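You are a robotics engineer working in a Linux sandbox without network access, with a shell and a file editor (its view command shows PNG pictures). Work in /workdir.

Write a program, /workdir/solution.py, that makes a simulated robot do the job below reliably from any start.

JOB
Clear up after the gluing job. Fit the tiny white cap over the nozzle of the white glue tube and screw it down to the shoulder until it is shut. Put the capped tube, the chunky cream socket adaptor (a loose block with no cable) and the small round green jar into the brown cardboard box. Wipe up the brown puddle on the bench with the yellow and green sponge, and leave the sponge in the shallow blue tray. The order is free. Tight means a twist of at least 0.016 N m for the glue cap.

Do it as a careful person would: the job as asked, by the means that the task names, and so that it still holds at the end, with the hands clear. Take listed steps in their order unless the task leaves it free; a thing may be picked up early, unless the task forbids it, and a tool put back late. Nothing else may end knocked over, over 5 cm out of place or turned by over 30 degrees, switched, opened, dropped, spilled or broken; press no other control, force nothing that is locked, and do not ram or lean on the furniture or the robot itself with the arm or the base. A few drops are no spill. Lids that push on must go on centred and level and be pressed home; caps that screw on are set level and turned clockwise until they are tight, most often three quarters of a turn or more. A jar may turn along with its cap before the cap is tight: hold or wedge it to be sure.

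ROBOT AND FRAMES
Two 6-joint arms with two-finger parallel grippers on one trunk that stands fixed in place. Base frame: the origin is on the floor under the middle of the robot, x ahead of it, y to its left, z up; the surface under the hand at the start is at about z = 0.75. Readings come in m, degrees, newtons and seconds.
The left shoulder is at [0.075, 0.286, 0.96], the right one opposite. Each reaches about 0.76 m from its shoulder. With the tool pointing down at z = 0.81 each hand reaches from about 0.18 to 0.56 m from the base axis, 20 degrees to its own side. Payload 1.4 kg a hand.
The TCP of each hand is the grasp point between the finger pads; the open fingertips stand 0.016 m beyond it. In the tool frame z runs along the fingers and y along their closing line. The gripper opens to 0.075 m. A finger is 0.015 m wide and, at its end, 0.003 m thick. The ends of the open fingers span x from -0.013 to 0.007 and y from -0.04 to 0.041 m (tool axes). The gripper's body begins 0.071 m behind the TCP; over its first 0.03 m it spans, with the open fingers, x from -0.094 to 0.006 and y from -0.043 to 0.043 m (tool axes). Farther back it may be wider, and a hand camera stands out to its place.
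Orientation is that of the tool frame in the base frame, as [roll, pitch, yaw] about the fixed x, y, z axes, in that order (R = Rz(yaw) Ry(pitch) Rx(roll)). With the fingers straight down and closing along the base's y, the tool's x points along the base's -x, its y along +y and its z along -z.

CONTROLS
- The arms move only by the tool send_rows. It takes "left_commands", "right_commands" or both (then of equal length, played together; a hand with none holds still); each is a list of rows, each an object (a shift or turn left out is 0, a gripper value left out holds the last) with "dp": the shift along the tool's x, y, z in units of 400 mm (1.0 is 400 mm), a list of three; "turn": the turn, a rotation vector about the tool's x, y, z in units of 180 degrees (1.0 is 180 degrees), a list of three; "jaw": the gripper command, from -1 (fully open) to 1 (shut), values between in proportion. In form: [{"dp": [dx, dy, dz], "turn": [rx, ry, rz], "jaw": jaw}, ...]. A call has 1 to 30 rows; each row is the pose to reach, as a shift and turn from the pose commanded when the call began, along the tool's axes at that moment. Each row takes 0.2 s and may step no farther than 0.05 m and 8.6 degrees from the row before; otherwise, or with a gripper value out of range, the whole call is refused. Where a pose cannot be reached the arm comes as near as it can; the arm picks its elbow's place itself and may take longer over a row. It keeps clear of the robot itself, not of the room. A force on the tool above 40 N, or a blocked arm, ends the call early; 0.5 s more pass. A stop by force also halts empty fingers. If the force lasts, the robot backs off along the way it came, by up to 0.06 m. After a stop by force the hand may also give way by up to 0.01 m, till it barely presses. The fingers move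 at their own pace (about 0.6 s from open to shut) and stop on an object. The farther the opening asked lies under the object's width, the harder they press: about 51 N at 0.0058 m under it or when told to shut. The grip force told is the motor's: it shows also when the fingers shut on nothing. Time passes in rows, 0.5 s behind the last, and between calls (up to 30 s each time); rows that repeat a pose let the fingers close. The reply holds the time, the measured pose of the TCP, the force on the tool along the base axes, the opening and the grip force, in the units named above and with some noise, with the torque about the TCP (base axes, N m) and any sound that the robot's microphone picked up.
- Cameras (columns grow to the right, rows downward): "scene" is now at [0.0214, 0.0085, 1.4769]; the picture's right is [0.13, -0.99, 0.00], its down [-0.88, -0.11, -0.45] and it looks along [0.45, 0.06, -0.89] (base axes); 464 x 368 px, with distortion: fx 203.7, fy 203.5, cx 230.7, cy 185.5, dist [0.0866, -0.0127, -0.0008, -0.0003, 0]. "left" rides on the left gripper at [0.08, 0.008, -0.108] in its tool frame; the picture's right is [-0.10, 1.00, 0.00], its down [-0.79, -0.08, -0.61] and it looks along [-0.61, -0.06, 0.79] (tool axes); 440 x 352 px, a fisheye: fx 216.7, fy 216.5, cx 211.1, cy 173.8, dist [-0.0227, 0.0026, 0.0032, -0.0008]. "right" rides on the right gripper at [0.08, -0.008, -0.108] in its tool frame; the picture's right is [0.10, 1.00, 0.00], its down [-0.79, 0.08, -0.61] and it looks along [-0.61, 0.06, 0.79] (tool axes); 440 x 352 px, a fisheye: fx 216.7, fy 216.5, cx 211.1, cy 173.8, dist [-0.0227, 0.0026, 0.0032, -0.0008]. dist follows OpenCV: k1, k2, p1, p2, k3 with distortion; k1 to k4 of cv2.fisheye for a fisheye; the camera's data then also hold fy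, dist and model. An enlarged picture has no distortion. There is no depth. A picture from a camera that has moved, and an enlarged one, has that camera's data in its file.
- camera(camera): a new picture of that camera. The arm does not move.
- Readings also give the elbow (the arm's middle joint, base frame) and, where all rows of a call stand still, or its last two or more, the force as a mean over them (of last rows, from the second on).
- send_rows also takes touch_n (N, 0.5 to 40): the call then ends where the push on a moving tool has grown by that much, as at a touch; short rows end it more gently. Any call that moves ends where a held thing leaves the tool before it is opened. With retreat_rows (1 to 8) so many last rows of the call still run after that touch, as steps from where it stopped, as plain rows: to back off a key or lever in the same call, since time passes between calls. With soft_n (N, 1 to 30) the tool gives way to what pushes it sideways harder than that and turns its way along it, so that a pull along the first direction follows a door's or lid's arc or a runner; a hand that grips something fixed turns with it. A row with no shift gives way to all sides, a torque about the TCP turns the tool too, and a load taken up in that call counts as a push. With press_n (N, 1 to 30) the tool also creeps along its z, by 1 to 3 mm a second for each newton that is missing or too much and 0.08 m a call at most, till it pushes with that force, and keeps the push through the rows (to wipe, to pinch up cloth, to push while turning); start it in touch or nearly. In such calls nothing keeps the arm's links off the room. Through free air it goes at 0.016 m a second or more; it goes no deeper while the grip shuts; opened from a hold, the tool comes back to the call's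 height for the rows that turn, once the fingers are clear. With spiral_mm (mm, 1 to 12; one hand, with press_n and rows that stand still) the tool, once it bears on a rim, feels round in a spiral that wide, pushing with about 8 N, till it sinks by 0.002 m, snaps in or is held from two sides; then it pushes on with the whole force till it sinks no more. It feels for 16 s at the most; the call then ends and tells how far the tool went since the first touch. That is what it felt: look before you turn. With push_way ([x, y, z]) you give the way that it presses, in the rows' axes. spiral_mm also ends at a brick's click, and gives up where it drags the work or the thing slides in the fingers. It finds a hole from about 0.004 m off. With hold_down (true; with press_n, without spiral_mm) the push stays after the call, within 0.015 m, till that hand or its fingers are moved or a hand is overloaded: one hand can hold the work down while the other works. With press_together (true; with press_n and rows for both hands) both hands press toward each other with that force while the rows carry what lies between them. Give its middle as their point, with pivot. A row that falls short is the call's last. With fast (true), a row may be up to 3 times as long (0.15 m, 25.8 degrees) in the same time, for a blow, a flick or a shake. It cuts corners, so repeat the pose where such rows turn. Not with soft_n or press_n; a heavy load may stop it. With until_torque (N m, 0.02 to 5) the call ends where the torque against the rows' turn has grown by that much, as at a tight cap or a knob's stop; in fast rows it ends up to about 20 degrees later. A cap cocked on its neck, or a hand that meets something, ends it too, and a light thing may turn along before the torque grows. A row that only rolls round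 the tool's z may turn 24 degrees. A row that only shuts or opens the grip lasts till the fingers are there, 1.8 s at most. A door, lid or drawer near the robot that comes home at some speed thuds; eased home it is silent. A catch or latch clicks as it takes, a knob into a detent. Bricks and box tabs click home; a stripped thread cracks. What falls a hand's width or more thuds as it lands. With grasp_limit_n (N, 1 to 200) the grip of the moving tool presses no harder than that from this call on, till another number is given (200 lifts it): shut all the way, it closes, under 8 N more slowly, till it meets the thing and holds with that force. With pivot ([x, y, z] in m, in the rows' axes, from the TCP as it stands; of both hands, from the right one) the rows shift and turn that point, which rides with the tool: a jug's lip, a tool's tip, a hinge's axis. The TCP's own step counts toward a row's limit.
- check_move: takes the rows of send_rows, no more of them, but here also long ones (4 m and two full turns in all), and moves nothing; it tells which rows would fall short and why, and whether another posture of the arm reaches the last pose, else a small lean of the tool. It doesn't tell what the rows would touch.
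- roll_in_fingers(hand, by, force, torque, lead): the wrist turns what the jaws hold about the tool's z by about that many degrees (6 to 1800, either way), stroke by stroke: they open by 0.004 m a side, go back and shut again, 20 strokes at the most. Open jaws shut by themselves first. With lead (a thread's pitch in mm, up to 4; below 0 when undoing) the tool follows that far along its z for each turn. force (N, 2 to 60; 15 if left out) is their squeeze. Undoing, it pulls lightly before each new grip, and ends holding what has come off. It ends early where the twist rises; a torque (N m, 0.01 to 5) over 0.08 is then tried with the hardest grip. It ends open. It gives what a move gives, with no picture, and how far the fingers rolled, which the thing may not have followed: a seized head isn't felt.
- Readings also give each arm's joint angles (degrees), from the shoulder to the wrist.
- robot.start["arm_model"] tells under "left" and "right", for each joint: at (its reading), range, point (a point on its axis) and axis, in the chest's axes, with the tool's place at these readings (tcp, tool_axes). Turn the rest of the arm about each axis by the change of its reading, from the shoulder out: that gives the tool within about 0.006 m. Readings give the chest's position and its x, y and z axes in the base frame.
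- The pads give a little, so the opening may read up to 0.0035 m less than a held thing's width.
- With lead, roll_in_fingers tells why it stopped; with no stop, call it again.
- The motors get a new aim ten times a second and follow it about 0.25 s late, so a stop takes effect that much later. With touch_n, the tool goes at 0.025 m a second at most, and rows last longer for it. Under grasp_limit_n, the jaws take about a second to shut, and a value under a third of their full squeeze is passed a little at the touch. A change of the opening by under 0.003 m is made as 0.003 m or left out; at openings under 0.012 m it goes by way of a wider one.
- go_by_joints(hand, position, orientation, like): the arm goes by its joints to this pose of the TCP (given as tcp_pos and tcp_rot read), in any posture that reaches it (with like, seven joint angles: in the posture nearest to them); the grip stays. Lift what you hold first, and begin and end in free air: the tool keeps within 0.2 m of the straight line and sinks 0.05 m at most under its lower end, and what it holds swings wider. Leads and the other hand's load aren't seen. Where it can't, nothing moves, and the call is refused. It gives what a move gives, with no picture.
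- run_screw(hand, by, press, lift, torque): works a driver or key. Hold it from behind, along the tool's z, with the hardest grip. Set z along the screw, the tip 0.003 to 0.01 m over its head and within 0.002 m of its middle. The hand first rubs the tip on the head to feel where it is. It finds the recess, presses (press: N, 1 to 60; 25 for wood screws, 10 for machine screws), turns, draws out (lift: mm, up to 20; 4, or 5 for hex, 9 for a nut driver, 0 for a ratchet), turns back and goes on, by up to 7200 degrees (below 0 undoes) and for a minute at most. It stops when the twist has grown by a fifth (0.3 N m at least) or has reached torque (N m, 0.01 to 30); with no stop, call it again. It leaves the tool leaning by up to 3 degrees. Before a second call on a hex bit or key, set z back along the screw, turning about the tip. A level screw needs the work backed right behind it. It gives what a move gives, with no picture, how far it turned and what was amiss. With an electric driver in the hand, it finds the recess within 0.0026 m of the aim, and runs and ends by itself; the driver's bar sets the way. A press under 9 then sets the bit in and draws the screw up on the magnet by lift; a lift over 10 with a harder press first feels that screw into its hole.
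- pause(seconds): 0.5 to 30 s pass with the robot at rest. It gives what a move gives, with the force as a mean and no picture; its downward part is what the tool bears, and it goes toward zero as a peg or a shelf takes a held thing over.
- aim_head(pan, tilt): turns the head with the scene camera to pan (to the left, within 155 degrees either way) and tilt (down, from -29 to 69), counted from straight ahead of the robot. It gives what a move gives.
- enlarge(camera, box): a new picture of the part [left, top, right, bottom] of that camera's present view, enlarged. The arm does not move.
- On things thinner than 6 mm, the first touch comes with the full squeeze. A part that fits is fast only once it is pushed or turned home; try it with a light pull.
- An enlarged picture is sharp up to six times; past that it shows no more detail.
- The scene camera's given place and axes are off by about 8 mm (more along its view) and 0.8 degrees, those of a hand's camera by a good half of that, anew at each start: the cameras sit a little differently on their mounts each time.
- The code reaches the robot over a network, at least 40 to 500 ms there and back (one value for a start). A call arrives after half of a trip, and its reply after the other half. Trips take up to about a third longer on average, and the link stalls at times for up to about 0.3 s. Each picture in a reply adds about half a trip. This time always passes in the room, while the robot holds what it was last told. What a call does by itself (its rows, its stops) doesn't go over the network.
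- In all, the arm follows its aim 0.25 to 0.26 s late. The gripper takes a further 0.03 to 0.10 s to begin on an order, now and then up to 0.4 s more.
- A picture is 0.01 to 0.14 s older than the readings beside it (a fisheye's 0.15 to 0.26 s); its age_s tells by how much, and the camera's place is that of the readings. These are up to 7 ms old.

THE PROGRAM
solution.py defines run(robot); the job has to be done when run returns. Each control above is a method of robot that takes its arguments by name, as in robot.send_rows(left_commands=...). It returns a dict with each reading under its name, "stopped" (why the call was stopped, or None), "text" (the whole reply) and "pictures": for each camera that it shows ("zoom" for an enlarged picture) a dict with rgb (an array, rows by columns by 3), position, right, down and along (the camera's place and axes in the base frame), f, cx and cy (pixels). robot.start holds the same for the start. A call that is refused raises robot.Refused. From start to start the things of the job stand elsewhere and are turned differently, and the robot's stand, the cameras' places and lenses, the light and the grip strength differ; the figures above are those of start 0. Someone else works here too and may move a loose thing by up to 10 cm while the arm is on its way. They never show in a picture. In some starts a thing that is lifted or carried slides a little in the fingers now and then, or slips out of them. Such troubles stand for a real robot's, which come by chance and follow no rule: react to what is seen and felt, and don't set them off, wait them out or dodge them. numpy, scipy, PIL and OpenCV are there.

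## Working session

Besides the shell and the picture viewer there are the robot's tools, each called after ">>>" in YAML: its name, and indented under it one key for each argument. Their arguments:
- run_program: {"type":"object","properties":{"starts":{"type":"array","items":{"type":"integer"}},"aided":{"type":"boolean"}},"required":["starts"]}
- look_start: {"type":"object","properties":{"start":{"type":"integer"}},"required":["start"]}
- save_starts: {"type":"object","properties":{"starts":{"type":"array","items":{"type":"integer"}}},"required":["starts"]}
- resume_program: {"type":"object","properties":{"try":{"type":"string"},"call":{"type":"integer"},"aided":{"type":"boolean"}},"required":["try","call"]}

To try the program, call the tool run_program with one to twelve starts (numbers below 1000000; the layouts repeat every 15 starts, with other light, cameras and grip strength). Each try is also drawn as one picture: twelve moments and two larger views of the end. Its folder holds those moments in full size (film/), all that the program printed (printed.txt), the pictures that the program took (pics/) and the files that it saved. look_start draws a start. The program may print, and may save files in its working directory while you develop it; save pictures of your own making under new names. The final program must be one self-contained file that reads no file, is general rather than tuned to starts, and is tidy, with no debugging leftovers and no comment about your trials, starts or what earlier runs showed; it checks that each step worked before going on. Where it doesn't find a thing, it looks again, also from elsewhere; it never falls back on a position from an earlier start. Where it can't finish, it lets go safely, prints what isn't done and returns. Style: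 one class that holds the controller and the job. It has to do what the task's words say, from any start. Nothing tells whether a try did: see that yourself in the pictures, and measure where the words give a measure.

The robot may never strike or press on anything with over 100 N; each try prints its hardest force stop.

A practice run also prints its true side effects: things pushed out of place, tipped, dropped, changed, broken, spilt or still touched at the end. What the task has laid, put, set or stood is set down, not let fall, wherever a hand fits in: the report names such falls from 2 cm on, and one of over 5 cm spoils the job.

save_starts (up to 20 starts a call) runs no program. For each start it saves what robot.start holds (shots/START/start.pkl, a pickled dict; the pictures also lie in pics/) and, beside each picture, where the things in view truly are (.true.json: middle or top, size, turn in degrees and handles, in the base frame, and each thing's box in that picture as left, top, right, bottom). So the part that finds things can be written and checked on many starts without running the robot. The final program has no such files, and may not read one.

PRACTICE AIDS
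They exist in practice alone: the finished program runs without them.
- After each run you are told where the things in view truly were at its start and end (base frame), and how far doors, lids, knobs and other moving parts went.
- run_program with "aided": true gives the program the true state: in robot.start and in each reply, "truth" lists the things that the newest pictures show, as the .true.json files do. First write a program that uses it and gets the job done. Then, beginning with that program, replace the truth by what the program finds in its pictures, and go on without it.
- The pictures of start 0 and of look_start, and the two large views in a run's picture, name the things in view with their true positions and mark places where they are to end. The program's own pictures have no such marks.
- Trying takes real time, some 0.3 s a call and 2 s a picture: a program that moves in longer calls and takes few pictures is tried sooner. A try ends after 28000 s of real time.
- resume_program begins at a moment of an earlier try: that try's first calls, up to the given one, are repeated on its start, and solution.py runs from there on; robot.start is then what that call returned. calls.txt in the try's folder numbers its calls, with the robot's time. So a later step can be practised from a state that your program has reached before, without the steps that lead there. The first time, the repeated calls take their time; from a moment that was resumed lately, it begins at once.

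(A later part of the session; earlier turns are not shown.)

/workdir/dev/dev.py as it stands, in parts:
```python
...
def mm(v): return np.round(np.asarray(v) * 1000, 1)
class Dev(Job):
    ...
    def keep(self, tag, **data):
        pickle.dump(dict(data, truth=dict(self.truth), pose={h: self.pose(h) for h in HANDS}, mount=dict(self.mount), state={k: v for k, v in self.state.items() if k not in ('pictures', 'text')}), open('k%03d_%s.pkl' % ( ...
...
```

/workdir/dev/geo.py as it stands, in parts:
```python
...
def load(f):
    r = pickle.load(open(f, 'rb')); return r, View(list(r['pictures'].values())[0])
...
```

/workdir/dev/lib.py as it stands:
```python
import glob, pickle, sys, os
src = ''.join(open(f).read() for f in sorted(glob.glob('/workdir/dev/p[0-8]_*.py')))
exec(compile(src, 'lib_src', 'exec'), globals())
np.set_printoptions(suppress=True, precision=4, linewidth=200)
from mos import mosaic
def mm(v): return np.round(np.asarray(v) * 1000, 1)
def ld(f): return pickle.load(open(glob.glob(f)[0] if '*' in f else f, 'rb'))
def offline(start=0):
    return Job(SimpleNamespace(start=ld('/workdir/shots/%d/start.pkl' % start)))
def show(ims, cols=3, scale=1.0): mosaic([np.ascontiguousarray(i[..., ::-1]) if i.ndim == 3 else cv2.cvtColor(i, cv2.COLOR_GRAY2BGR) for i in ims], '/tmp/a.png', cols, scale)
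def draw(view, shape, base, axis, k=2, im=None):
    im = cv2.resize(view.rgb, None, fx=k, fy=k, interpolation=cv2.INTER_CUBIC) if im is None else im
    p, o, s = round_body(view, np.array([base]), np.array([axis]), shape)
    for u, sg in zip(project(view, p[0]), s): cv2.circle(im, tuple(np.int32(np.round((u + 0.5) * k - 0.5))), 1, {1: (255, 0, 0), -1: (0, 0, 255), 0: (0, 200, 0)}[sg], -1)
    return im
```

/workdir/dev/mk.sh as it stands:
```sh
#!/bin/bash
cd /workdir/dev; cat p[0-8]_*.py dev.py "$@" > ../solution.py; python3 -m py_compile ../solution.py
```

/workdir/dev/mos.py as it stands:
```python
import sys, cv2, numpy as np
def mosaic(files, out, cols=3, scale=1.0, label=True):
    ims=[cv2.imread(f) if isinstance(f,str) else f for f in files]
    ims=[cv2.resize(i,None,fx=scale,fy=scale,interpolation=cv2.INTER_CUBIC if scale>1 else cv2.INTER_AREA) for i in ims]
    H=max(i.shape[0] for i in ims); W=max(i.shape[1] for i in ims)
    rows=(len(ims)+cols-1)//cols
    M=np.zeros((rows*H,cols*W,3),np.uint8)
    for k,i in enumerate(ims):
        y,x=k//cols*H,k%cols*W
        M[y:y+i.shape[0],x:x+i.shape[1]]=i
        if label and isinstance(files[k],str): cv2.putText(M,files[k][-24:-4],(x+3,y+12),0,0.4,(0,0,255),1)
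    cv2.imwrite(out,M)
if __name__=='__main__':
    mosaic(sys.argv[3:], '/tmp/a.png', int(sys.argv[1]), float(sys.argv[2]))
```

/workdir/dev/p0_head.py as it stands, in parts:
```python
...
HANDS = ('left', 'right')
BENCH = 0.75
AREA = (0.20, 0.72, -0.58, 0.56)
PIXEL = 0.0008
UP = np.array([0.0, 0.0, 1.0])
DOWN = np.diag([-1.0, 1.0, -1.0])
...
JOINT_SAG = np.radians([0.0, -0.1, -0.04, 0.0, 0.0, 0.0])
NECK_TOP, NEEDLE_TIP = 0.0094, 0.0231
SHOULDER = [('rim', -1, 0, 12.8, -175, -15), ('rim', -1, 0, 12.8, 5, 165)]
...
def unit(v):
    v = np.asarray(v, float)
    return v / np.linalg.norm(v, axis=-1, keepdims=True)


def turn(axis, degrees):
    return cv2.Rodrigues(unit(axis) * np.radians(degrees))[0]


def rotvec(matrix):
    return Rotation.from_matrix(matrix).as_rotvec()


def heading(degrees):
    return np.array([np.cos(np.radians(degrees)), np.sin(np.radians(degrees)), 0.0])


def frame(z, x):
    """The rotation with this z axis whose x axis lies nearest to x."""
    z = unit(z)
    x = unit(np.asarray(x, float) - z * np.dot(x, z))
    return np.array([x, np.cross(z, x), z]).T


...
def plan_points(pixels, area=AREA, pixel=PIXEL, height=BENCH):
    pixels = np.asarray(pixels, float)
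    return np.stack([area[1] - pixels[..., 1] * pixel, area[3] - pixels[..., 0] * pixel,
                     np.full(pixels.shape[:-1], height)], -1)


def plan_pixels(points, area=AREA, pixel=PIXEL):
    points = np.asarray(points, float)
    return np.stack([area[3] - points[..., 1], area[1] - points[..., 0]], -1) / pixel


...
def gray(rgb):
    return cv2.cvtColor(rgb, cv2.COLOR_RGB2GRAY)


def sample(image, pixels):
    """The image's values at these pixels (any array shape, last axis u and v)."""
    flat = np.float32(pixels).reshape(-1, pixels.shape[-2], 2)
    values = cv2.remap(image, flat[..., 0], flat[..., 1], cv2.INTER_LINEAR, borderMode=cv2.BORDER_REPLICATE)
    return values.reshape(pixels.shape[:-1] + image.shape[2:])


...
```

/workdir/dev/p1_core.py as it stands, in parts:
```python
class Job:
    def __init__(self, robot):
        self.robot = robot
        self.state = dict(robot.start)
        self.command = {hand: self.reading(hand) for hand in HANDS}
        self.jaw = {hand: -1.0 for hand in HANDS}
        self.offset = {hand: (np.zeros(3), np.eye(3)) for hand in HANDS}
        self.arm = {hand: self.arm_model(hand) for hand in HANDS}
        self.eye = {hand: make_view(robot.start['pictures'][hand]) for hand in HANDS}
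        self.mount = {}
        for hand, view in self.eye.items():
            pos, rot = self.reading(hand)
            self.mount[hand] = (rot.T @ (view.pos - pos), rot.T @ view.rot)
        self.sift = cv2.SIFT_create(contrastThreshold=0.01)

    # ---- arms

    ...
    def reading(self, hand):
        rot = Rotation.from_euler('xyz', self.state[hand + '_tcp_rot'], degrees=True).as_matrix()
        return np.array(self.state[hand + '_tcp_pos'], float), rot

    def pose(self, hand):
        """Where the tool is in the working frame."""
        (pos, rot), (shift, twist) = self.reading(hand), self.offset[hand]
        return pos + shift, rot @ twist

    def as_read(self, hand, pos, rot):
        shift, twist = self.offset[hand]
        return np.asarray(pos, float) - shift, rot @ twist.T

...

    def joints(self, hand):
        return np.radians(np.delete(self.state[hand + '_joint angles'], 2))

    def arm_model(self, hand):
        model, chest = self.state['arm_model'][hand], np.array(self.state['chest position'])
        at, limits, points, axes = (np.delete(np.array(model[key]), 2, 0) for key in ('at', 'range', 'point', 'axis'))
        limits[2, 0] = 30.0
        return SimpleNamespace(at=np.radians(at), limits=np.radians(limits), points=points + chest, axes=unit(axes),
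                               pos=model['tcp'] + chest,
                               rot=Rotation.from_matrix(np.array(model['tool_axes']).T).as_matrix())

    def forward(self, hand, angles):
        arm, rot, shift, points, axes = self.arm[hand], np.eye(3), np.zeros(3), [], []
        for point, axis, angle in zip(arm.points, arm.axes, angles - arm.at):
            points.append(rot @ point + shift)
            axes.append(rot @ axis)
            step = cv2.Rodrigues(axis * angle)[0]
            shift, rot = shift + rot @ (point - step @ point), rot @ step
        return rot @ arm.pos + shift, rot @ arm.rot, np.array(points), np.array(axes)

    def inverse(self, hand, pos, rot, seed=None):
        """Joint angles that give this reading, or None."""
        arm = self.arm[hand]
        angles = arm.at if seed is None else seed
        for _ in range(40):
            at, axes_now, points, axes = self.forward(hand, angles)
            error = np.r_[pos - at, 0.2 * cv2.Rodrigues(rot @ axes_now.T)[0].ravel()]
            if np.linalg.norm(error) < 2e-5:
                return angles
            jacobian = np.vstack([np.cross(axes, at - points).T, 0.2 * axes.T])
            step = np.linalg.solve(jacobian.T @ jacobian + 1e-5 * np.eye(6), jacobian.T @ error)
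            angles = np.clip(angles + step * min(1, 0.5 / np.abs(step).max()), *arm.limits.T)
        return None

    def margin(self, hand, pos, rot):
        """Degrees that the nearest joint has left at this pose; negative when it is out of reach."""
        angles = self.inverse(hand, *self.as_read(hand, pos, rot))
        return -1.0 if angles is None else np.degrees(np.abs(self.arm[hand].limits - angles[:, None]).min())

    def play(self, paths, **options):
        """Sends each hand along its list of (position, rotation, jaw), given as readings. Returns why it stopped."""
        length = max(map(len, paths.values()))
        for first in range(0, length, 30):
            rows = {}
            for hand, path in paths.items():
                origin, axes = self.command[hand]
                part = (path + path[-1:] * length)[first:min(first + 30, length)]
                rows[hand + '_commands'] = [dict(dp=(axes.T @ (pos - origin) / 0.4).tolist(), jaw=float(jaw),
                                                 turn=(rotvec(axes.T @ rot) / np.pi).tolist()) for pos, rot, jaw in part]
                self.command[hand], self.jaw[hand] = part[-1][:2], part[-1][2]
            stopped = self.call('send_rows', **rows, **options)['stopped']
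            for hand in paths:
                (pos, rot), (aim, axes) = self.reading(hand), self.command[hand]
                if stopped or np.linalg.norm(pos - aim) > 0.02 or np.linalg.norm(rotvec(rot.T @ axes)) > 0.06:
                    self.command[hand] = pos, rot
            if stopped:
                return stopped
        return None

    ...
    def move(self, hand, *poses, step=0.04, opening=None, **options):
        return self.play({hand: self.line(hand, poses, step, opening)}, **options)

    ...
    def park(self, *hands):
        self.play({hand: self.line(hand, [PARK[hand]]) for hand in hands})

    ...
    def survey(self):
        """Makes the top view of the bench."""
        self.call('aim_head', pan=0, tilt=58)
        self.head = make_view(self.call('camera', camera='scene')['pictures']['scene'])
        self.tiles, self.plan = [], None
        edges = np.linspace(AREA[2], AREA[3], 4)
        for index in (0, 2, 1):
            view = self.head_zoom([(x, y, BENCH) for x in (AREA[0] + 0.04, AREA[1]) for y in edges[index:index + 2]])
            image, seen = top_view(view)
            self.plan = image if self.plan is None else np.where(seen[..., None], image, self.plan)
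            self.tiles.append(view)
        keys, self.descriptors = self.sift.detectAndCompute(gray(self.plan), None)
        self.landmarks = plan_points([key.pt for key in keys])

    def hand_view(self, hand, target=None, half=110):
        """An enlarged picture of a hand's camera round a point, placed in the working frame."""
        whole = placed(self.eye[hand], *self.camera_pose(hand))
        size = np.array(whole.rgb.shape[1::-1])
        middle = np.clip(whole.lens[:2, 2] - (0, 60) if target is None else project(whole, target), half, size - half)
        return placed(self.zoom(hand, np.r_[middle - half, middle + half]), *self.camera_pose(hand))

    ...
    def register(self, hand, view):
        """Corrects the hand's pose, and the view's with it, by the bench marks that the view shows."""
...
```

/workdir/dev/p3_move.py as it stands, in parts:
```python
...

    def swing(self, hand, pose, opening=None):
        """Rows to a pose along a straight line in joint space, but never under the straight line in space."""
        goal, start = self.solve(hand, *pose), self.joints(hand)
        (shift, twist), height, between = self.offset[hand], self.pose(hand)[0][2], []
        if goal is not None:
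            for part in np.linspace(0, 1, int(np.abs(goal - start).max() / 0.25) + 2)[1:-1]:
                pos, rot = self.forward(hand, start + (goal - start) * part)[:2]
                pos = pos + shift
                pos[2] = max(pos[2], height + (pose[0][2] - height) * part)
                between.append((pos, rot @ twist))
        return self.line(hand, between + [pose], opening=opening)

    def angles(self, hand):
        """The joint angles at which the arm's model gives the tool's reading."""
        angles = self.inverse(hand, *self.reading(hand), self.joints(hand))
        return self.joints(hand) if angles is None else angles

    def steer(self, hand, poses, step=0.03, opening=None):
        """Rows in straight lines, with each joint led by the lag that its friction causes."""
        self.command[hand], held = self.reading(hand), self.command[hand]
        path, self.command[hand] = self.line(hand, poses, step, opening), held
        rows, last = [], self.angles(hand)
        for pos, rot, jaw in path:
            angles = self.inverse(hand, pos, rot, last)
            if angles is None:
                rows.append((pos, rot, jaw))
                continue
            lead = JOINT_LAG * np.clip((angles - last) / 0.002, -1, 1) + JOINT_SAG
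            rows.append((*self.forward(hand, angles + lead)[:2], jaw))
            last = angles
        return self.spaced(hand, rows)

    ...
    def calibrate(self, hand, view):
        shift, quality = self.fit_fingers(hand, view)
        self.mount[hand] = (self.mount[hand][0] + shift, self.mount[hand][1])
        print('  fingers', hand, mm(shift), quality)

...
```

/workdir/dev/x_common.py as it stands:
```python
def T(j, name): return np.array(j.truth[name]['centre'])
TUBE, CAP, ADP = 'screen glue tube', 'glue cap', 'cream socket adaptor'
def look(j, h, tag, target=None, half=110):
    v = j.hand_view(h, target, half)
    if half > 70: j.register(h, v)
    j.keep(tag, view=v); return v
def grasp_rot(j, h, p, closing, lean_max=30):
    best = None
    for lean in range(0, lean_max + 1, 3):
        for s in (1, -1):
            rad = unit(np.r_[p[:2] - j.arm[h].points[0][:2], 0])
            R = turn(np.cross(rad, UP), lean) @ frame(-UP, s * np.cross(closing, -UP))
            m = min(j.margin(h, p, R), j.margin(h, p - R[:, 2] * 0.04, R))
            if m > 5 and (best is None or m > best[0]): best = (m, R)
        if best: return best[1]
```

>>> resume_program:
  try: "013_start0"
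  call: 107
  aided: true

```text
start 0: the program ran to its end; ended at 334 s after 155 calls; force stops 0; side effects: glue is still touched; sponge was laid on the spill, not wiped over it; picture: runs/016_start0/film.png
truly, at the start (base frame, m): screen glue tube middle [0.5, -0.058, 0.796], turned 89.0 degrees; box for repaired phones middle [0.429, 0.378, 0.78], turned 37.0 degrees; cream socket adaptor middle [0.5, -0.064, 0.769], turned 90.0 degrees; flux jar middle [0.52, 0.07, 0.762], turned 90.0 degrees; sponge middle [0.402, -0.338, 0.766]; parts tray top [0.52, -0.29, 0.751], turned 88.0 degrees; green flux lid middle [0.52, 0.07, 0.771], turned 90.0 degrees; parts tray middle [0.52, -0.29, 0.759], turned 90.0 degrees; yellow screwdriver middle [0.613, -0.178, 0.756], turned 87.0 degrees; hot air heat knob middle [0.569, -0.402, 0.808], turned to -0.0 degrees (shut -120.0, open 120.0); hot air station flex middle [0.613, -0.032, 0.757]; red screwdriver middle [0.636, -0.188, 0.756], turned 98.0 degrees; hot air station plug middle [0.61, 0.2, 0.783], turned 90.0 degrees; hot air switch middle [0.574, -0.445, 0.807], turned to 12.0 degrees (shut 12.0, open -12.0)
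truly, at the end (base frame, m): screen glue tube middle [0.382, -0.124, 0.801], turned 127.0 degrees; box for repaired phones middle [0.429, 0.378, 0.78], turned 37.0 degrees; cream socket adaptor middle [0.51, -0.064, 0.769], turned 91.0 degrees; flux jar middle [0.52, 0.07, 0.762], turned 90.0 degrees; sponge middle [0.402, -0.338, 0.766]; parts tray top [0.52, -0.29, 0.751], turned 88.0 degrees; glue cap middle [0.389, -0.135, 0.861], turned 78.0 degrees; parts tray middle [0.52, -0.29, 0.759], turned 90.0 degrees; green flux lid middle [0.52, 0.07, 0.771], turned 90.0 degrees; yellow screwdriver middle [0.613, -0.178, 0.756], turned 87.0 degrees; hot air station flex middle [0.613, -0.032, 0.757]; red screwdriver middle [0.636, -0.188, 0.756], turned 98.0 degrees; grey phone battery middle [0.645, 0.05, 0.753], turned 172.0 degrees; board brush middle [0.725, -0.17, 0.758], turned 94.0 degrees; blue phone battery middle [0.705, 0.025, 0.753], turned -160.0 degrees; hot air handpiece middle [0.684, -0.338, 0.795], turned -180.0 degrees
truly, parts that move: hot air heat knob turns from -120 (shut) to 120 (open) degrees: -0 at the start, -0 to -0 on the way, -0 at the end; hot air switch turns from 12 (shut) to -12 (open) degrees: 12 at the start, 12 to 12 on the way, 12 at the end
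15 0.02 turned 50 w 0.0067 0.0067 13.7 [0.02, 0.08, 0.03] yaw 31.0 []
15 0.02 turned 75 w 0.0061 0.0061 34.4 [0.04, 0.12, 0.09] yaw -44.0 []
15 0.03 turned 75 w 0.0058 0.0058 16.5 [0.08, 0.05, 0.09] yaw -119.0 []
15 0.03 turned 75 w 0.0059 0.0058 17.1 [0.0, 0.07, 0.07] yaw 165.0 []
15 0.03 turned 75 w 0.0058 0.0056 16.4 [-0.03, 0.11, 0.05] yaw 89.0 []
15 0.02 turned 13 w 0.0061 0.0061 15.1 [-0.01, 0.02, -0.04] yaw 80.0 ['stopped in row 3 (right hand): the torque grew by the amount asked; the commanded pose is now the measured one']
15 0.03 turned 12 w 0.0062 0.0061 15.3 [0.01, 0.04, -0.01] yaw 80.0 ['stopped in row 3 (right hand): the torque grew by the amount asked; the commanded pose is now the measured one']
15 0.05 turned 75 w 0.0061 0.0053 12.8 [0.08, 0.11, 0.03] yaw 79.0 []
8 0.02 turned 75 w 0.0056 0.0051 9.2 [0.07, 0.1, 0.05] yaw 79.0 []
30 0.05 turned 13 w 0.0051 0.005 30.4 [-0.03, 0.06, -0.03] yaw 79.0 ['stopped in row 3 (right hand): the torque grew by the amount asked; the commanded pose is now the measured one']
30 0.1 turned 75 w 0.0054 0.0046 27.2 [0.07, 0.05, 0.05] yaw 78.0 []
200 0.1 turned 12 w 0.0048 0.0046 51.1 [-0.03, 0.09, 0.01] yaw 78.0 ['stopped in row 3 (right hand): the torque grew by the amount asked; the commanded pose is now the measured one']
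200 0.3 turned 75 w 0.005 0.0042 50.8 [-0.02, 0.08, 0.13] yaw 78.0 []
200 0.3 turned 75 w 0.0051 0.0043 50.8 [0.01, 0.08, 0.08] yaw 77.0 []
s q 0.93 0.54 h -3.45 side -0.19 left [ 372.7 -126.4  832.5] truth d [  7. -11.  60.] yaw 78.0 127.0 tilt 11 11
```

```bash
cd /workdir/dev; cat > t3.py <<'E'
from lib import *
import json
for s in range(15):
    T={}
    for f in glob.glob('/workdir/shots/%d/pics/*.true.json'%s):
        d=json.load(open(f)); d=d if isinstance(d,list) else d.get('things',d)
        for t in d:
            if 'centre' in t: T[t['name']]=t
    o=''
    for n,k in (('cream socket adaptor','adp'),('screen glue tube','tube'),('glue cap','cap'),('flux jar','jar'),('sponge','sp'),('parts tray','tray'),('box for repaired phones','box'),('hot air heat knob','knob')):
        t=T.get(n); o+=' %s %s'%(k,'-' if t is None else '(%.2f,%.2f,%s)'%(t['centre'][0],t['centre'][1],t.get('yaw') if k not in('cap','jar','knob') else ''))
    print(s,o.replace('.0)',')'))
d=ld('/workdir/runs/016_start0/'+sorted(os.listdir('/workdir/runs/016_start0'))[0]) if 0 else ld(sorted(glob.glob('/workdir/runs/016_start0/k*'))[-1])
for n,t in d['truth'].items(): print(n,t['centre'],t.get('size'))
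E
python3 t3.py
```

```text
0  adp (0.50,-0.06,90) tube (0.50,-0.06,89) cap - jar (0.52,0.07,) sp (0.40,-0.34,None) tray (0.52,-0.29,90) box (0.43,0.38,37) knob (0.57,-0.40,)
1  adp (0.50,-0.11,90) tube (0.50,-0.11,89) cap - jar (0.52,0.02,) sp (0.35,-0.32,None) tray (0.42,-0.44,149) box (0.43,0.29,19) knob (0.57,-0.45,)
2  adp (0.50,-0.06,90) tube (0.50,-0.06,89) cap - jar (0.52,0.07,) sp (0.41,-0.32,None) tray (0.52,-0.29,90) box (0.44,0.31,7) knob (0.57,-0.40,)
3  adp (0.50,-0.06,90) tube (0.50,-0.06,89) cap - jar (0.52,0.07,) sp (0.41,-0.28,None) tray (0.52,-0.29,90) box (0.43,0.35,-62) knob (0.57,-0.40,)
4  adp (0.50,-0.11,90) tube (0.50,-0.11,89) cap - jar (0.52,0.02,) sp (0.41,-0.30,None) tray (0.41,-0.42,17) box (0.43,0.25,-78) knob (0.57,-0.45,)
5  adp (0.50,-0.06,90) tube (0.50,-0.06,89) cap - jar (0.52,0.07,) sp (0.35,-0.27,None) tray (0.48,-0.40,-26) box (0.39,0.37,174) knob (0.57,-0.40,)
6  adp (0.50,-0.06,90) tube (0.50,-0.06,89) cap - jar (0.52,0.07,) sp (0.41,-0.38,None) tray (0.51,-0.24,-171) box (0.42,0.32,-52) knob (0.57,-0.40,)
7  adp (0.50,-0.06,90) tube (0.50,-0.06,89) cap - jar (0.52,0.07,) sp (0.38,-0.37,None) tray (0.51,-0.26,90) box (0.40,0.26,54) knob (0.57,-0.40,)
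8  adp (0.50,-0.11,90) tube (0.50,-0.11,89) cap - jar (0.52,0.02,) sp (0.38,-0.37,None) tray (0.48,-0.44,-100) box (0.41,0.29,-27) knob (0.57,-0.45,)
9  adp (0.55,-0.06,90) tube (0.55,-0.06,89) cap - jar (0.57,0.07,) sp (0.46,-0.37,None) tray (0.57,-0.29,90) box (0.50,0.31,-8) knob (0.62,-0.40,)
10  adp (0.50,-0.06,90) tube (0.50,-0.06,89) cap - jar (0.52,0.07,) sp (0.41,-0.35,None) tray (0.52,-0.29,90) box (0.47,0.36,94) knob (0.57,-0.40,)
11  adp (0.45,-0.06,90) tube (0.45,-0.06,89) cap - jar (0.47,0.07,) sp (0.29,-0.31,None) tray (0.43,-0.40,60) box (0.39,0.24,-121) knob (0.52,-0.40,)
12  adp (0.45,-0.11,90) tube (0.45,-0.11,89) cap (0.45,-0.22,) jar (0.47,0.02,) sp (0.34,-0.42,None) tray (0.47,-0.34,90) box (0.34,0.19,70) knob (0.52,-0.45,)
13  adp (0.45,-0.06,90) tube (0.45,-0.06,89) cap - jar (0.47,0.07,) sp (0.39,-0.24,None) tray (0.42,-0.39,-43) box (0.37,0.37,-16) knob (0.52,-0.40,)
14  adp (0.50,-0.06,90) tube (0.50,-0.06,89) cap - jar (0.52,0.07,) sp (0.45,-0.26,None) tray (0.47,-0.40,164) box (0.40,0.26,151) knob (0.57,-0.40,)
screen glue tube [0.382, -0.124, 0.801] [0.026, 0.039, 0.102]
box for repaired phones [0.429, 0.378, 0.78] [0.2, 0.17, 0.06]
cream socket adaptor [0.51, -0.064, 0.769] [0.084, 0.054, 0.038]
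flux jar [0.52, 0.07, 0.762] [0.042, 0.042, 0.024]
sponge [0.402, -0.338, 0.766] None
green flux lid [0.52, 0.07, 0.771] [0.046, 0.046, 0.01]
parts tray [0.52, -0.29, 0.759] [0.11, 0.08, 0.018]
yellow screwdriver [0.613, -0.178, 0.756] [0.124, 0.015, 0.015]
hot air heat knob [0.569, -0.402, 0.808] None
hot air station flex [0.613, -0.032, 0.757] None
red screwdriver [0.636, -0.188, 0.756] [0.124, 0.015, 0.015]
hot air station plug [0.61, 0.2, 0.783] [0.036, 0.04, 0.043]
hot air switch [0.574, -0.445, 0.807] None
black phone charger [0.61, 0.394, 0.792] [0.036, 0.04, 0.061]
soldering station plug [0.61, 0.491, 0.783] [0.036, 0.04, 0.043]
glue cap [0.389, -0.135, 0.861] [0.012, 0.011, 0.019]
grey phone battery [0.645, 0.05, 0.753] [0.034, 0.053, 0.005]
board brush [0.725, -0.17, 0.758] [0.19, 0.015, 0.017]
blue phone battery [0.705, 0.025, 0.753] [0.034, 0.053, 0.005]
board shield [0.795, -0.18, 0.752] [0.058, 0.034, 0.002]
charging hub plug [0.61, 0.297, 0.783] [0.036, 0.04, 0.043]
hot air station [0.645, -0.416, 0.817] [0.1, 0.136, 0.135]
hot air handpiece [0.684, -0.338, 0.795] [0.184, 0.032, 0.032]
hot air cradle [0.693, -0.338, 0.78] [0.044, 0.128, 0.06]
```

```bash
cd /workdir/dev; mkdir -p old; cp p*.py x_*.py old/; python3 - <<'E'
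s=open('p1_core.py').read()
a=s.index("    def forward"); b=s.index("    def play")
s=s[:a]+'''    def forward(self, hand, angles):
        """The tool's position and rotation, and each joint's point and axis, for one or many sets of angles."""
        arm, points, axes = self.arm[hand], [], []
        steps = rotation((angles - arm.at)[..., None] * arm.axes)
        rot, shift = np.broadcast_to(np.eye(3), angles.shape[:-1] + (3, 3)), 0.0
        for joint, (point, axis) in enumerate(zip(arm.points, arm.axes)):
            points.append(rot @ point + shift)
            axes.append(rot @ axis)
            rot = rot @ steps[..., joint, :, :]
            shift = points[-1] - rot @ point
        return rot @ arm.pos + shift, rot @ arm.rot, np.stack(points, -2), np.stack(axes, -2)

    def inverse(self, hand, pos, rot, angles):
        """Joint angles, near the given ones, at which the tool reads so, and whether they get there."""
        for _ in range(25):
            at, now, points, axes = self.forward(hand, angles)
            error = np.concatenate([pos - at, 0.2 * rotvec(rot @ np.swapaxes(now, -1, -2))], -1)
            reached = np.linalg.norm(error, axis=-1) < 5e-5
            if reached.all():
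                break
            effect = np.concatenate([np.cross(axes, at[..., None, :] - points), 0.2 * axes], -1)
            step = np.linalg.solve(effect @ np.swapaxes(effect, -1, -2) + 1e-5 * np.eye(6), effect @ error[..., None])[..., 0]
            step *= 0.5 / np.maximum(np.abs(step).max(-1, keepdims=True), 0.5)
            angles = np.clip(angles + step, *self.arm[hand].limits.T)
        return angles, reached

    def solve(self, hand, pos, rot):
        """Joint angles for one or many working-frame poses, and whether each is within reach."""
        pos, rot = self.as_read(hand, pos, rot)
        out = pos - 0.2 * rot[..., 2] - 0.044 * rot[..., 0] - self.arm[hand].points[0]
        bearing = np.arctan2(out[..., 1], out[..., 0])
        roll = (bearing - np.arctan2(rot[..., 1, 1], rot[..., 0, 1]) + 1.5 * np.pi) % (2 * np.pi) - np.pi
        seed = np.radians([0, 45, 80, 45, 90, 0]) + np.zeros(bearing.shape + (6,))
        seed[..., 0], seed[..., 5] = bearing * (1 if hand == 'right' else -1), np.clip(roll, -2, 2)
        return self.inverse(hand, pos, rot, seed)

    def angles(self, hand):
        """The joint angles at which the arm's model gives the tool's reading."""
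        return self.inverse(hand, *self.reading(hand), np.radians(np.delete(self.state[hand + '_joint angles'], 2)))[0]

'''+s[b:]
s=s.replace('''    def joints(self, hand):
        return np.radians(np.delete(self.state[hand + '_joint angles'], 2))

''','')
s=s.replace("limits[2, 0] = 30.0","limits[2, 0] = 27.0")
open('p1_core.py','w').write(s)
s=open('p0_head.py').read()
s=s.replace('''def turn(axis, degrees):
    return cv2.Rodrigues(unit(axis) * np.radians(degrees))[0]


def rotvec(matrix):
    return Rotation.from_matrix(matrix).as_rotvec()


def heading(degrees):
    return np.array([np.cos(np.radians(degrees)), np.sin(np.radians(degrees)), 0.0])
''','''def rotation(vector):
    return Rotation.from_rotvec(np.reshape(vector, (-1, 3))).as_matrix().reshape(np.shape(vector) + (3,))


def rotvec(matrix):
    return Rotation.from_matrix(np.reshape(matrix, (-1, 3, 3))).as_rotvec().reshape(np.shape(matrix)[:-1])


def turn(axis, degrees):
    return rotation(unit(axis) * np.radians(degrees)[..., None])


def heading(degrees):
    return turn(UP, degrees)[..., 0]
''')
open('p0_head.py','w').write(s)
s=open('p3_move.py').read()
s=s[s.index("    def swing"):]
s=s.replace('''        goal, start = self.solve(hand, *pose), self.joints(hand)
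''','''        (goal, reached), start = self.solve(hand, *pose), self.angles(hand)
''').replace("if goal is not None:","if reached:")
a=s.index("    def angles"); b=s.index("    def steer"); s=s[:a]+s[b:]
s=s.replace('''            angles = self.inverse(hand, pos, rot, last)
            if angles is None:''','''            angles, reached = self.inverse(hand, pos, rot, last)
            if not reached:''')
open('p3_move.py','w').write('\n'+s)
E
cat > t3.py <<'E'
from lib import *
import time
j=offline(0)
for h in HANDS:
  print(j.arm[h].points, j.arm[h].axes, np.degrees(j.arm[h].limits).T)
  for az in (0,40,-40):
    for yaw in (0,60,-60):
        p=j.arm[h].points[0]*[1,1,0]+heading(az)*0.4+[0,0,0.8]; q,ok=j.solve(h,p,turn(UP,yaw)@DOWN); print(h,az,yaw,np.degrees(q).round(),ok)
rng=np.random.default_rng(0)
for h in HANDS:
    L=j.arm[h].limits; q=rng.uniform(np.radians([-50,10,30,-80,50,-110]),np.radians([60,90,130,80,130,110]),(2000,6))
    p,R,_,_=j.forward(h,q); k=R[:,2,2]<0.1; t=time.time(); a,ok=j.solve(h,p[k],R[k]); print(k.sum(),ok.mean(),time.time()-t)
E
python3 t3.py
```

```text
[[0.06   0.2998 0.9191]
 [0.0746 0.2861 0.96  ]
 [0.1266 0.2375 1.2142]
 [0.307  0.0688 1.2654]
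 [0.3371 0.0408 1.1923]
 [0.3085 0.0669 1.1561]] [[ 0.      0.     -1.    ]
 [ 0.683   0.7305  0.    ]
 [ 0.683   0.7305  0.    ]
 [ 0.683   0.7305  0.    ]
 [ 0.7303 -0.6828  0.0215]
 [-0.0086  0.0222  0.9997]] [[-148.  -88.   27.  -88.    2. -118.]
 [ 173.  118.  175.   88.  178.  118.]]
left 0 0 [ 0. 47. 80. 53. 90. -0.] True
left 0 60 [-5. 43. 88. 49. 90. 55.] True
left 0 -60 [  5.  43.  88.  49.  90. -55.] True
left 40 0 [-36.  45.  84.  51.  90. -36.] True
left 40 60 [-42.  46.  81.  52.  90.  18.] True
left 40 -60 [-37.  15. 133.  29.  91. 118.] False
left -40 0 [36. 45. 84. 51. 90. 36.] True
left -40 60 [  37.   15.  133.   29.   89. -118.] False
left -40 -60 [ 42.  46.  81.  52.  90. -18.] True
[[ 0.06   -0.3002  0.9191]
 [ 0.0778 -0.2911  0.96  ]
 [ 0.1124 -0.2735  1.2211]
 [ 0.3365 -0.1596  1.2414]
 [ 0.372  -0.1416  1.1675]
 [ 0.3368 -0.1592  1.1321]] [[ 0.      0.      1.    ]
 [-0.4531  0.8915  0.    ]
 [-0.4531  0.8915  0.    ]
 [-0.4531  0.8915  0.    ]
 [-0.8915 -0.4531 -0.0038]
 [-0.0003  0.0091 -1.    ]] [[-148.  -88.   27.  -88.    2. -118.]
 [ 173.  118.  175.   88.  178.  118.]]
right 0 0 [-0. 47. 80. 53. 90. -0.] True
right 0 60 [  5.  43.  88.  49.  90. -55.] True
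right 0 -60 [-5. 43. 88. 49. 90. 55.] True
right 40 0 [36. 45. 84. 51. 90. 36.] True
right 40 60 [ 42.  46.  81.  52.  90. -18.] True
right 40 -60 [34. 37. 98. 45. 90. 94.] True
right -40 0 [-36.  45.  84.  51.  90. -36.] True
right -40 60 [-34.  37.  98.  45.  90. -94.] True
right -40 -60 [-42.  46.  81.  52.  90.  18.] True
1524 0.8431758530183727 0.09371066093444824
1540 0.9948051948051948 0.09344863891601562
```

```bash
cd /workdir/dev; python3 - <<'E'
s=open('p1_core.py').read()
s=s.replace("        seed[..., 0], seed[..., 5] = bearing * (1 if hand == 'right' else -1), np.clip(roll, -2, 2)\n","        mirror = self.arm[hand].axes[0, 2]\n        seed[..., 0], seed[..., 5] = mirror * bearing, mirror * np.clip(roll, -2, 2)\n")
open('p1_core.py','w').write(s)
s=open('p0_head.py').read()
s=s.replace("NECK_TOP,","""SIZE = {'tube': (0.112, 0.039, 0.026), 'cap': (0.012, 0.012, 0.019), 'adaptor': (0.084, 0.054, 0.038),
        'jar': (0.046, 0.046, 0.026), 'sponge': (0.09, 0.06, 0.032), 'tray': (0.11, 0.08, 0.018), 'box': (0.2, 0.17, 0.06)}
NECK_TOP,""")
s+='''

def hand_points(opening):
    """Points on the outside of a hand, in its tool frame."""
    points = [(x, side * (opening / 2 + thick), z) for side in (1, -1)
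              for z, thick, span in ((0.015, 0.003, (-0.004, 0.007)), (0.0, 0.006, (-0.013, 0.005)),
                                     (-0.02, 0.009, (-0.03, 0.0)), (-0.045, 0.012, (-0.055, -0.008))) for x in span]
    points += [(x, y, z) for x in (-0.094, -0.044, 0.006) for y in (-0.046, 0, 0.046) for z in (-0.071, -0.11)]
    points += [(x, y, z) for x, z in ((0.07, -0.098), (0.1, -0.125), (-0.044, -0.2)) for y in (-0.025, 0.025)]
    return np.array(points)


def block_distance(points, name, thing):
    """Distances from the block that a thing takes up, or from the walls of the box and the tray."""
    size = np.array(SIZE[name])
    beyond = np.abs((points - thing.pos - UP * size[2] / 2) @ turn(UP, thing.yaw)) - size / 2
    if name in ('box', 'tray'):
        inside = beyond[..., :2].max(-1, keepdims=True)
        beyond[..., :2] = np.where(inside < 0, [1, 0] * (-inside - 0.004), beyond[..., :2])
    return np.linalg.norm(np.maximum(beyond, 0), axis=-1) + np.minimum(beyond.max(-1), 0)
'''
open('p0_head.py','w').write(s)
E
cat > p4_plan.py <<'E'

    # ---- planning

    def clearance(self, points, ignore=()):
        """How far each set of points stays from the things on the bench."""
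        gaps = [block_distance(points, name, thing) for name, thing in self.things.items() if name not in ignore]
        tall = sample(self.to_tall, plan_pixels(points))
        return np.min(gaps + [np.hypot(tall, np.maximum(points[..., 2] - BENCH - 0.14, 0))], 0).min(-1)

    def strain(self, hand, pos, rot, opening, ignore=(), rise=0.07):
        """Cost of working at each of these poses: it grows near other things and near the limits of the joints."""
        cost = 0.0
        for lift in (0, rise):
            angles, reached = self.solve(hand, pos + UP * lift, rot)
            room = np.degrees(np.abs(self.arm[hand].limits - angles[..., None]).min(-1))
            cost = cost + np.where(reached, 0, 100) + (np.maximum([8, 8, 28, 8, 8, 15] - room, 0) ** 2).sum(-1) / 500
        points = pos[..., None, :] + hand_points(opening) @ np.swapaxes(rot, -1, -2)
        gap = np.minimum(self.clearance(points, ignore), points[..., 16:, 2].min(-1) - BENCH)
        return cost + (np.maximum(0.02 - gap, 0) / 0.01) ** 3

    def grasps(self, bearings):
        """Tool rotations whose fingers close across these bearings, either way round, and the cost of their lean."""
        yaw, pitch, roll = (grid.ravel() for grid in np.meshgrid(np.add.outer(bearings, (0, 180)).ravel(),
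                                                                 np.arange(-40, 41, 8), (-8, -4, 0, 4, 8)))
        rot = turn(UP, yaw) @ DOWN @ turn((1, 0, 0), roll) @ turn((0, 1, 0), pitch)
        return rot, (pitch / 30) ** 2 + (roll / 7) ** 2
E
python3 - <<'E'
s=open('/workdir/dev/p1_core.py').read()
s=s.replace("        self.sift = cv2.SIFT_create(contrastThreshold=0.01)\n","        self.sift = cv2.SIFT_create(contrastThreshold=0.01)\n        self.things = {}\n")
s=s.replace("        self.landmarks = plan_points([key.pt for key in keys])\n","""        self.landmarks = plan_points([key.pt for key in keys])
        dark = cv2.morphologyEx(np.uint8(gray(self.plan) < 0.45 * np.percentile(gray(self.plan), 75)), cv2.MORPH_OPEN, np.ones((45, 45)))
        dark[round((AREA[1] - 0.5) / PIXEL):] = 0
        self.to_tall = cv2.distanceTransform(1 - dark, cv2.DIST_L2, 3) * PIXEL
""")
open('/workdir/dev/p1_core.py','w').write(s)
E
cat >> x_common.py <<'E'
NAMES = {'tube': TUBE, 'cap': CAP, 'adaptor': ADP, 'jar': 'flux jar', 'sponge': 'sponge', 'tray': 'parts tray', 'box': 'box for repaired phones'}
def true_things(j):
    for k, n in NAMES.items():
        t = j.truth.get(n)
        if t: j.things[k] = SimpleNamespace(pos=np.r_[t['centre'][:2], BENCH + (0.038 if k == 'tube' and t['centre'][2] > 0.78 else 0)], yaw=t.get('yaw') or 0.0)
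E
cat > e11.py <<'E'
def run(robot):
    import io, contextlib
    j = Dev(robot); j.verbose = False; out = []
    with contextlib.redirect_stdout(io.StringIO()):
        j.park('left', 'right'); j.survey(); true_things(j)
        j.keep('survey', tiles=j.tiles, plan=j.plan, head=j.head)
        if 'cap' not in j.things: j.things['cap'] = SimpleNamespace(pos=j.things['adaptor'].pos + [0, -0.106, 0], yaw=0.0)
        first = {k: t.pos.copy() for k, t in j.things.items()}
        cal = set()
        for h, name, z in (('right', 'puddle', 0.02), ('right', 'tube', 0.02), ('right', 'cap', 0.0), ('right', 'sponge', 0.03), ('right', 'tray', 0.04), ('left', 'jar', 0.02), ('left', 'box', 0.06)):
            t = j.things.get(name) or SimpleNamespace(pos=j.things['adaptor'].pos + [-0.10, -0.06, 0], yaw=0.0)
            rots, lean = j.grasps(np.array([t.yaw]) if name in ('tube', 'tray') else np.arange(0, 180, 30))
            g = t.pos + UP * z
            cost = lean + j.strain(h, np.broadcast_to(g, (len(rots), 3)), rots, 0.07, (name, 'adaptor'))
            R = rots[cost.argmin()]
            if h == 'left' and h not in cal: j.park('right')
            j.play({h: j.swing(h, (g + UP * 0.075, R))})
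            if h not in cal: j.calibrate(h, j.hand_view(h, j.pose(h)[0], 75)); cal.add(h)
            v = j.hand_view(h, t.pos, 130); j.matched = 0; j.register(h, v); j.keep(name, view=v, hand=h)
            out.append('%s %.1f/%d' % (name, cost.min(), j.matched))
            if name == 'cap': j.keep('capz', view=j.hand_view(h, t.pos, 40), hand=h)
            j.move(h, (g + UP * 0.12 - heading(0) * 0.03, R))
        j.park('left', 'right'); j.survey(); true_things(j)
        j.keep('survey2', tiles=j.tiles, plan=j.plan, head=j.head)
    print(out, {k: mm(t.pos - first[k])[:2] for k, t in j.things.items() if np.linalg.norm(t.pos - first[k]) > 0.003})
E
./mk.sh x_common.py e11.py
```

```text
(no output)
```

>>> run_program:
  starts: [1,9,12]
  aided: true

```text
start 1: the program ran to its end; ended at 62 s after 38 calls; force stops 0; side effects: sponge was laid on the spill, not wiped over it; picture: runs/017_start1/film.png
truly, at the start (base frame, m): screen glue tube middle [0.5, -0.108, 0.796], turned 89.0 degrees; box for repaired phones middle [0.427, 0.289, 0.78], turned 19.0 degrees; cream socket adaptor middle [0.5, -0.114, 0.769], turned 90.0 degrees; flux jar middle [0.52, 0.02, 0.762], turned 90.0 degrees; sponge middle [0.352, -0.317, 0.766]; parts tray top [0.42, -0.443, 0.751], turned 147.0 degrees; parts tray middle [0.42, -0.443, 0.759], turned 149.0 degrees; green flux lid middle [0.52, 0.02, 0.771], turned 90.0 degrees; hot air heat knob middle [0.569, -0.452, 0.808], turned to -0.0 degrees (shut -120.0, open 120.0); yellow screwdriver middle [0.613, -0.228, 0.756], turned 87.0 degrees; hot air station plug middle [0.61, 0.15, 0.783], turned 90.0 degrees; red screwdriver middle [0.636, -0.238, 0.756], turned 98.0 degrees; hot air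 station middle [0.645, -0.466, 0.817], turned -90.0 degrees; hot air station flex middle [0.613, -0.082, 0.757]; charging hub plug middle [0.61, 0.247, 0.783], turned 90.0 degrees
truly, at the end (base frame, m): screen glue tube middle [0.5, -0.108, 0.796], turned 89.0 degrees; box for repaired phones middle [0.427, 0.289, 0.78], turned 19.0 degrees; cream socket adaptor middle [0.5, -0.114, 0.769], turned 90.0 degrees; flux jar middle [0.52, 0.02, 0.762], turned 90.0 degrees; sponge middle [0.352, -0.317, 0.766]; parts tray top [0.42, -0.443, 0.751], turned 147.0 degrees; parts tray middle [0.42, -0.443, 0.759], turned 149.0 degrees; hot air heat knob middle [0.569, -0.452, 0.808], turned to -0.0 degrees (shut -120.0, open 120.0)
truly, parts that move: hot air heat knob turns from -120 (shut) to 120 (open) degrees: -0 at the start, -0 to -0 on the way, -0 at the end; hot air switch turns from 12 (shut) to -12 (open) degrees: 12 at the start, 12 to 12 on the way, 12 at the end; iron heat knob turns from -120 (shut) to 120 (open) degrees: 0 at the start, 0 to 0 on the way, 0 at the end
['puddle 0.0/666', 'tube 0.1/561', 'cap 0.0/416', 'sponge 0.0/479', 'tray 0.0/362', 'jar 0.6/326', 'box 0.0/0'] {}

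start 9: the program ran to its end; ended at 58 s after 37 calls; force stops 0; side effects: sponge was laid on the spill, not wiped over it; picture: runs/017_start9/film.png
truly, at the start (base frame, m): screen glue tube middle [0.55, -0.059, 0.796], turned 89.0 degrees; box for repaired phones middle [0.496, 0.306, 0.78], turned -8.0 degrees; cream socket adaptor middle [0.55, -0.064, 0.769], turned 90.0 degrees; flux jar middle [0.57, 0.07, 0.762], turned 90.0 degrees; sponge middle [0.455, -0.369, 0.766]; parts tray top [0.57, -0.29, 0.751], turned 88.0 degrees; parts tray middle [0.57, -0.29, 0.759], turned 90.0 degrees; green flux lid middle [0.57, 0.07, 0.771], turned 90.0 degrees; hot air heat knob middle [0.619, -0.402, 0.808], turned to -0.0 degrees (shut -120.0, open 120.0); yellow screwdriver middle [0.663, -0.178, 0.756], turned 87.0 degrees; red screwdriver middle [0.686, -0.188, 0.756], turned 98.0 degrees
truly, at the end (base frame, m): screen glue tube middle [0.55, -0.059, 0.796], turned 89.0 degrees; box for repaired phones middle [0.496, 0.306, 0.78], turned -8.0 degrees; cream socket adaptor middle [0.55, -0.064, 0.769], turned 90.0 degrees; flux jar middle [0.57, 0.07, 0.762], turned 90.0 degrees; sponge middle [0.455, -0.369, 0.766]; parts tray top [0.57, -0.29, 0.751], turned 88.0 degrees; hot air heat knob middle [0.619, -0.402, 0.808], turned to -0.0 degrees (shut -120.0, open 120.0)
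truly, parts that move: hot air heat knob turns from -120 (shut) to 120 (open) degrees: -0 at the start, -0 to -0 on the way, -0 at the end; hot air switch turns from 12 (shut) to -12 (open) degrees: 12 at the start, 12 to 12 on the way, 12 at the end
['puddle 0.0/568', 'tube 1.3/534', 'cap 0.3/371', 'sponge 0.0/342', 'tray 0.8/347', 'jar 0.8/214', 'box 0.0/23'] {}

start 12: the program ran to its end; ended at 53 s after 38 calls; force stops 0; side effects: sponge was laid on the spill, not wiped over it; picture: runs/017_start12/film.png
truly, at the start (base frame, m): screen glue tube middle [0.45, -0.109, 0.796], turned 89.0 degrees; box for repaired phones middle [0.344, 0.188, 0.78], turned 70.0 degrees; cream socket adaptor middle [0.45, -0.114, 0.769], turned 90.0 degrees; flux jar middle [0.47, 0.02, 0.762], turned 90.0 degrees; sponge middle [0.337, -0.417, 0.766]; parts tray top [0.47, -0.34, 0.751], turned 88.0 degrees; glue cap middle [0.45, -0.22, 0.76], turned 90.0 degrees; parts tray middle [0.47, -0.34, 0.759], turned 90.0 degrees; black phone charger middle [0.56, 0.344, 0.792], turned 90.0 degrees; soldering station plug middle [0.56, 0.441, 0.783], turned 90.0 degrees; hot air heat knob middle [0.519, -0.452, 0.808], turned to -0.0 degrees (shut -120.0, open 120.0); charging hub plug middle [0.56, 0.247, 0.783], turned 90.0 degrees; yellow screwdriver middle [0.563, -0.228, 0.756], turned 87.0 degrees; hot air switch middle [0.524, -0.495, 0.807], turned to 12.0 degrees (shut 12.0, open -12.0); red screwdriver middle [0.586, -0.238, 0.756], turned 98.0 degrees; soldering station flex middle [0.619, 0.493, 0.766]
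truly, at the end (base frame, m): screen glue tube middle [0.45, -0.109, 0.796], turned 89.0 degrees; box for repaired phones middle [0.344, 0.188, 0.78], turned 70.0 degrees; cream socket adaptor middle [0.45, -0.114, 0.769], turned 90.0 degrees; flux jar middle [0.47, 0.02, 0.762], turned 90.0 degrees; sponge middle [0.337, -0.417, 0.766]; parts tray top [0.47, -0.34, 0.751], turned 88.0 degrees; hot air heat knob middle [0.519, -0.452, 0.808], turned to -0.0 degrees (shut -120.0, open 120.0); hot air switch middle [0.524, -0.495, 0.807], turned to 12.0 degrees (shut 12.0, open -12.0); parts tray middle [0.47, -0.34, 0.759], turned 90.0 degrees; hot air station middle [0.595, -0.466, 0.817], turned -90.0 degrees; soldering station plug middle [0.56, 0.441, 0.783], turned 90.0 degrees; glue cap middle [0.45, -0.22, 0.76], turned 90.0 degrees; black phone charger middle [0.56, 0.344, 0.792], turned 90.0 degrees; iron heat knob middle [0.557, 0.634, 0.78], turned to 0.0 degrees (shut -120.0, open 120.0)
truly, parts that move: hot air heat knob turns from -120 (shut) to 120 (open) degrees: -0 at the start, -0 to -0 on the way, -0 at the end; hot air switch turns from 12 (shut) to -12 (open) degrees: 12 at the start, 12 to 12 on the way, 12 at the end; iron heat knob turns from -120 (shut) to 120 (open) degrees: 0 at the start, 0 to 0 on the way, 0 at the end; soldering station switch turns from 12 (shut) to -12 (open) degrees: 12 at the start, 12 to 12 on the way, 12 at the end
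['puddle 0.0/194', 'tube 0.0/227', 'cap 0.0/167', 'sponge 0.0/130', 'tray 0.0/150', 'jar 0.0/330', 'box 0.0/85'] {}
```

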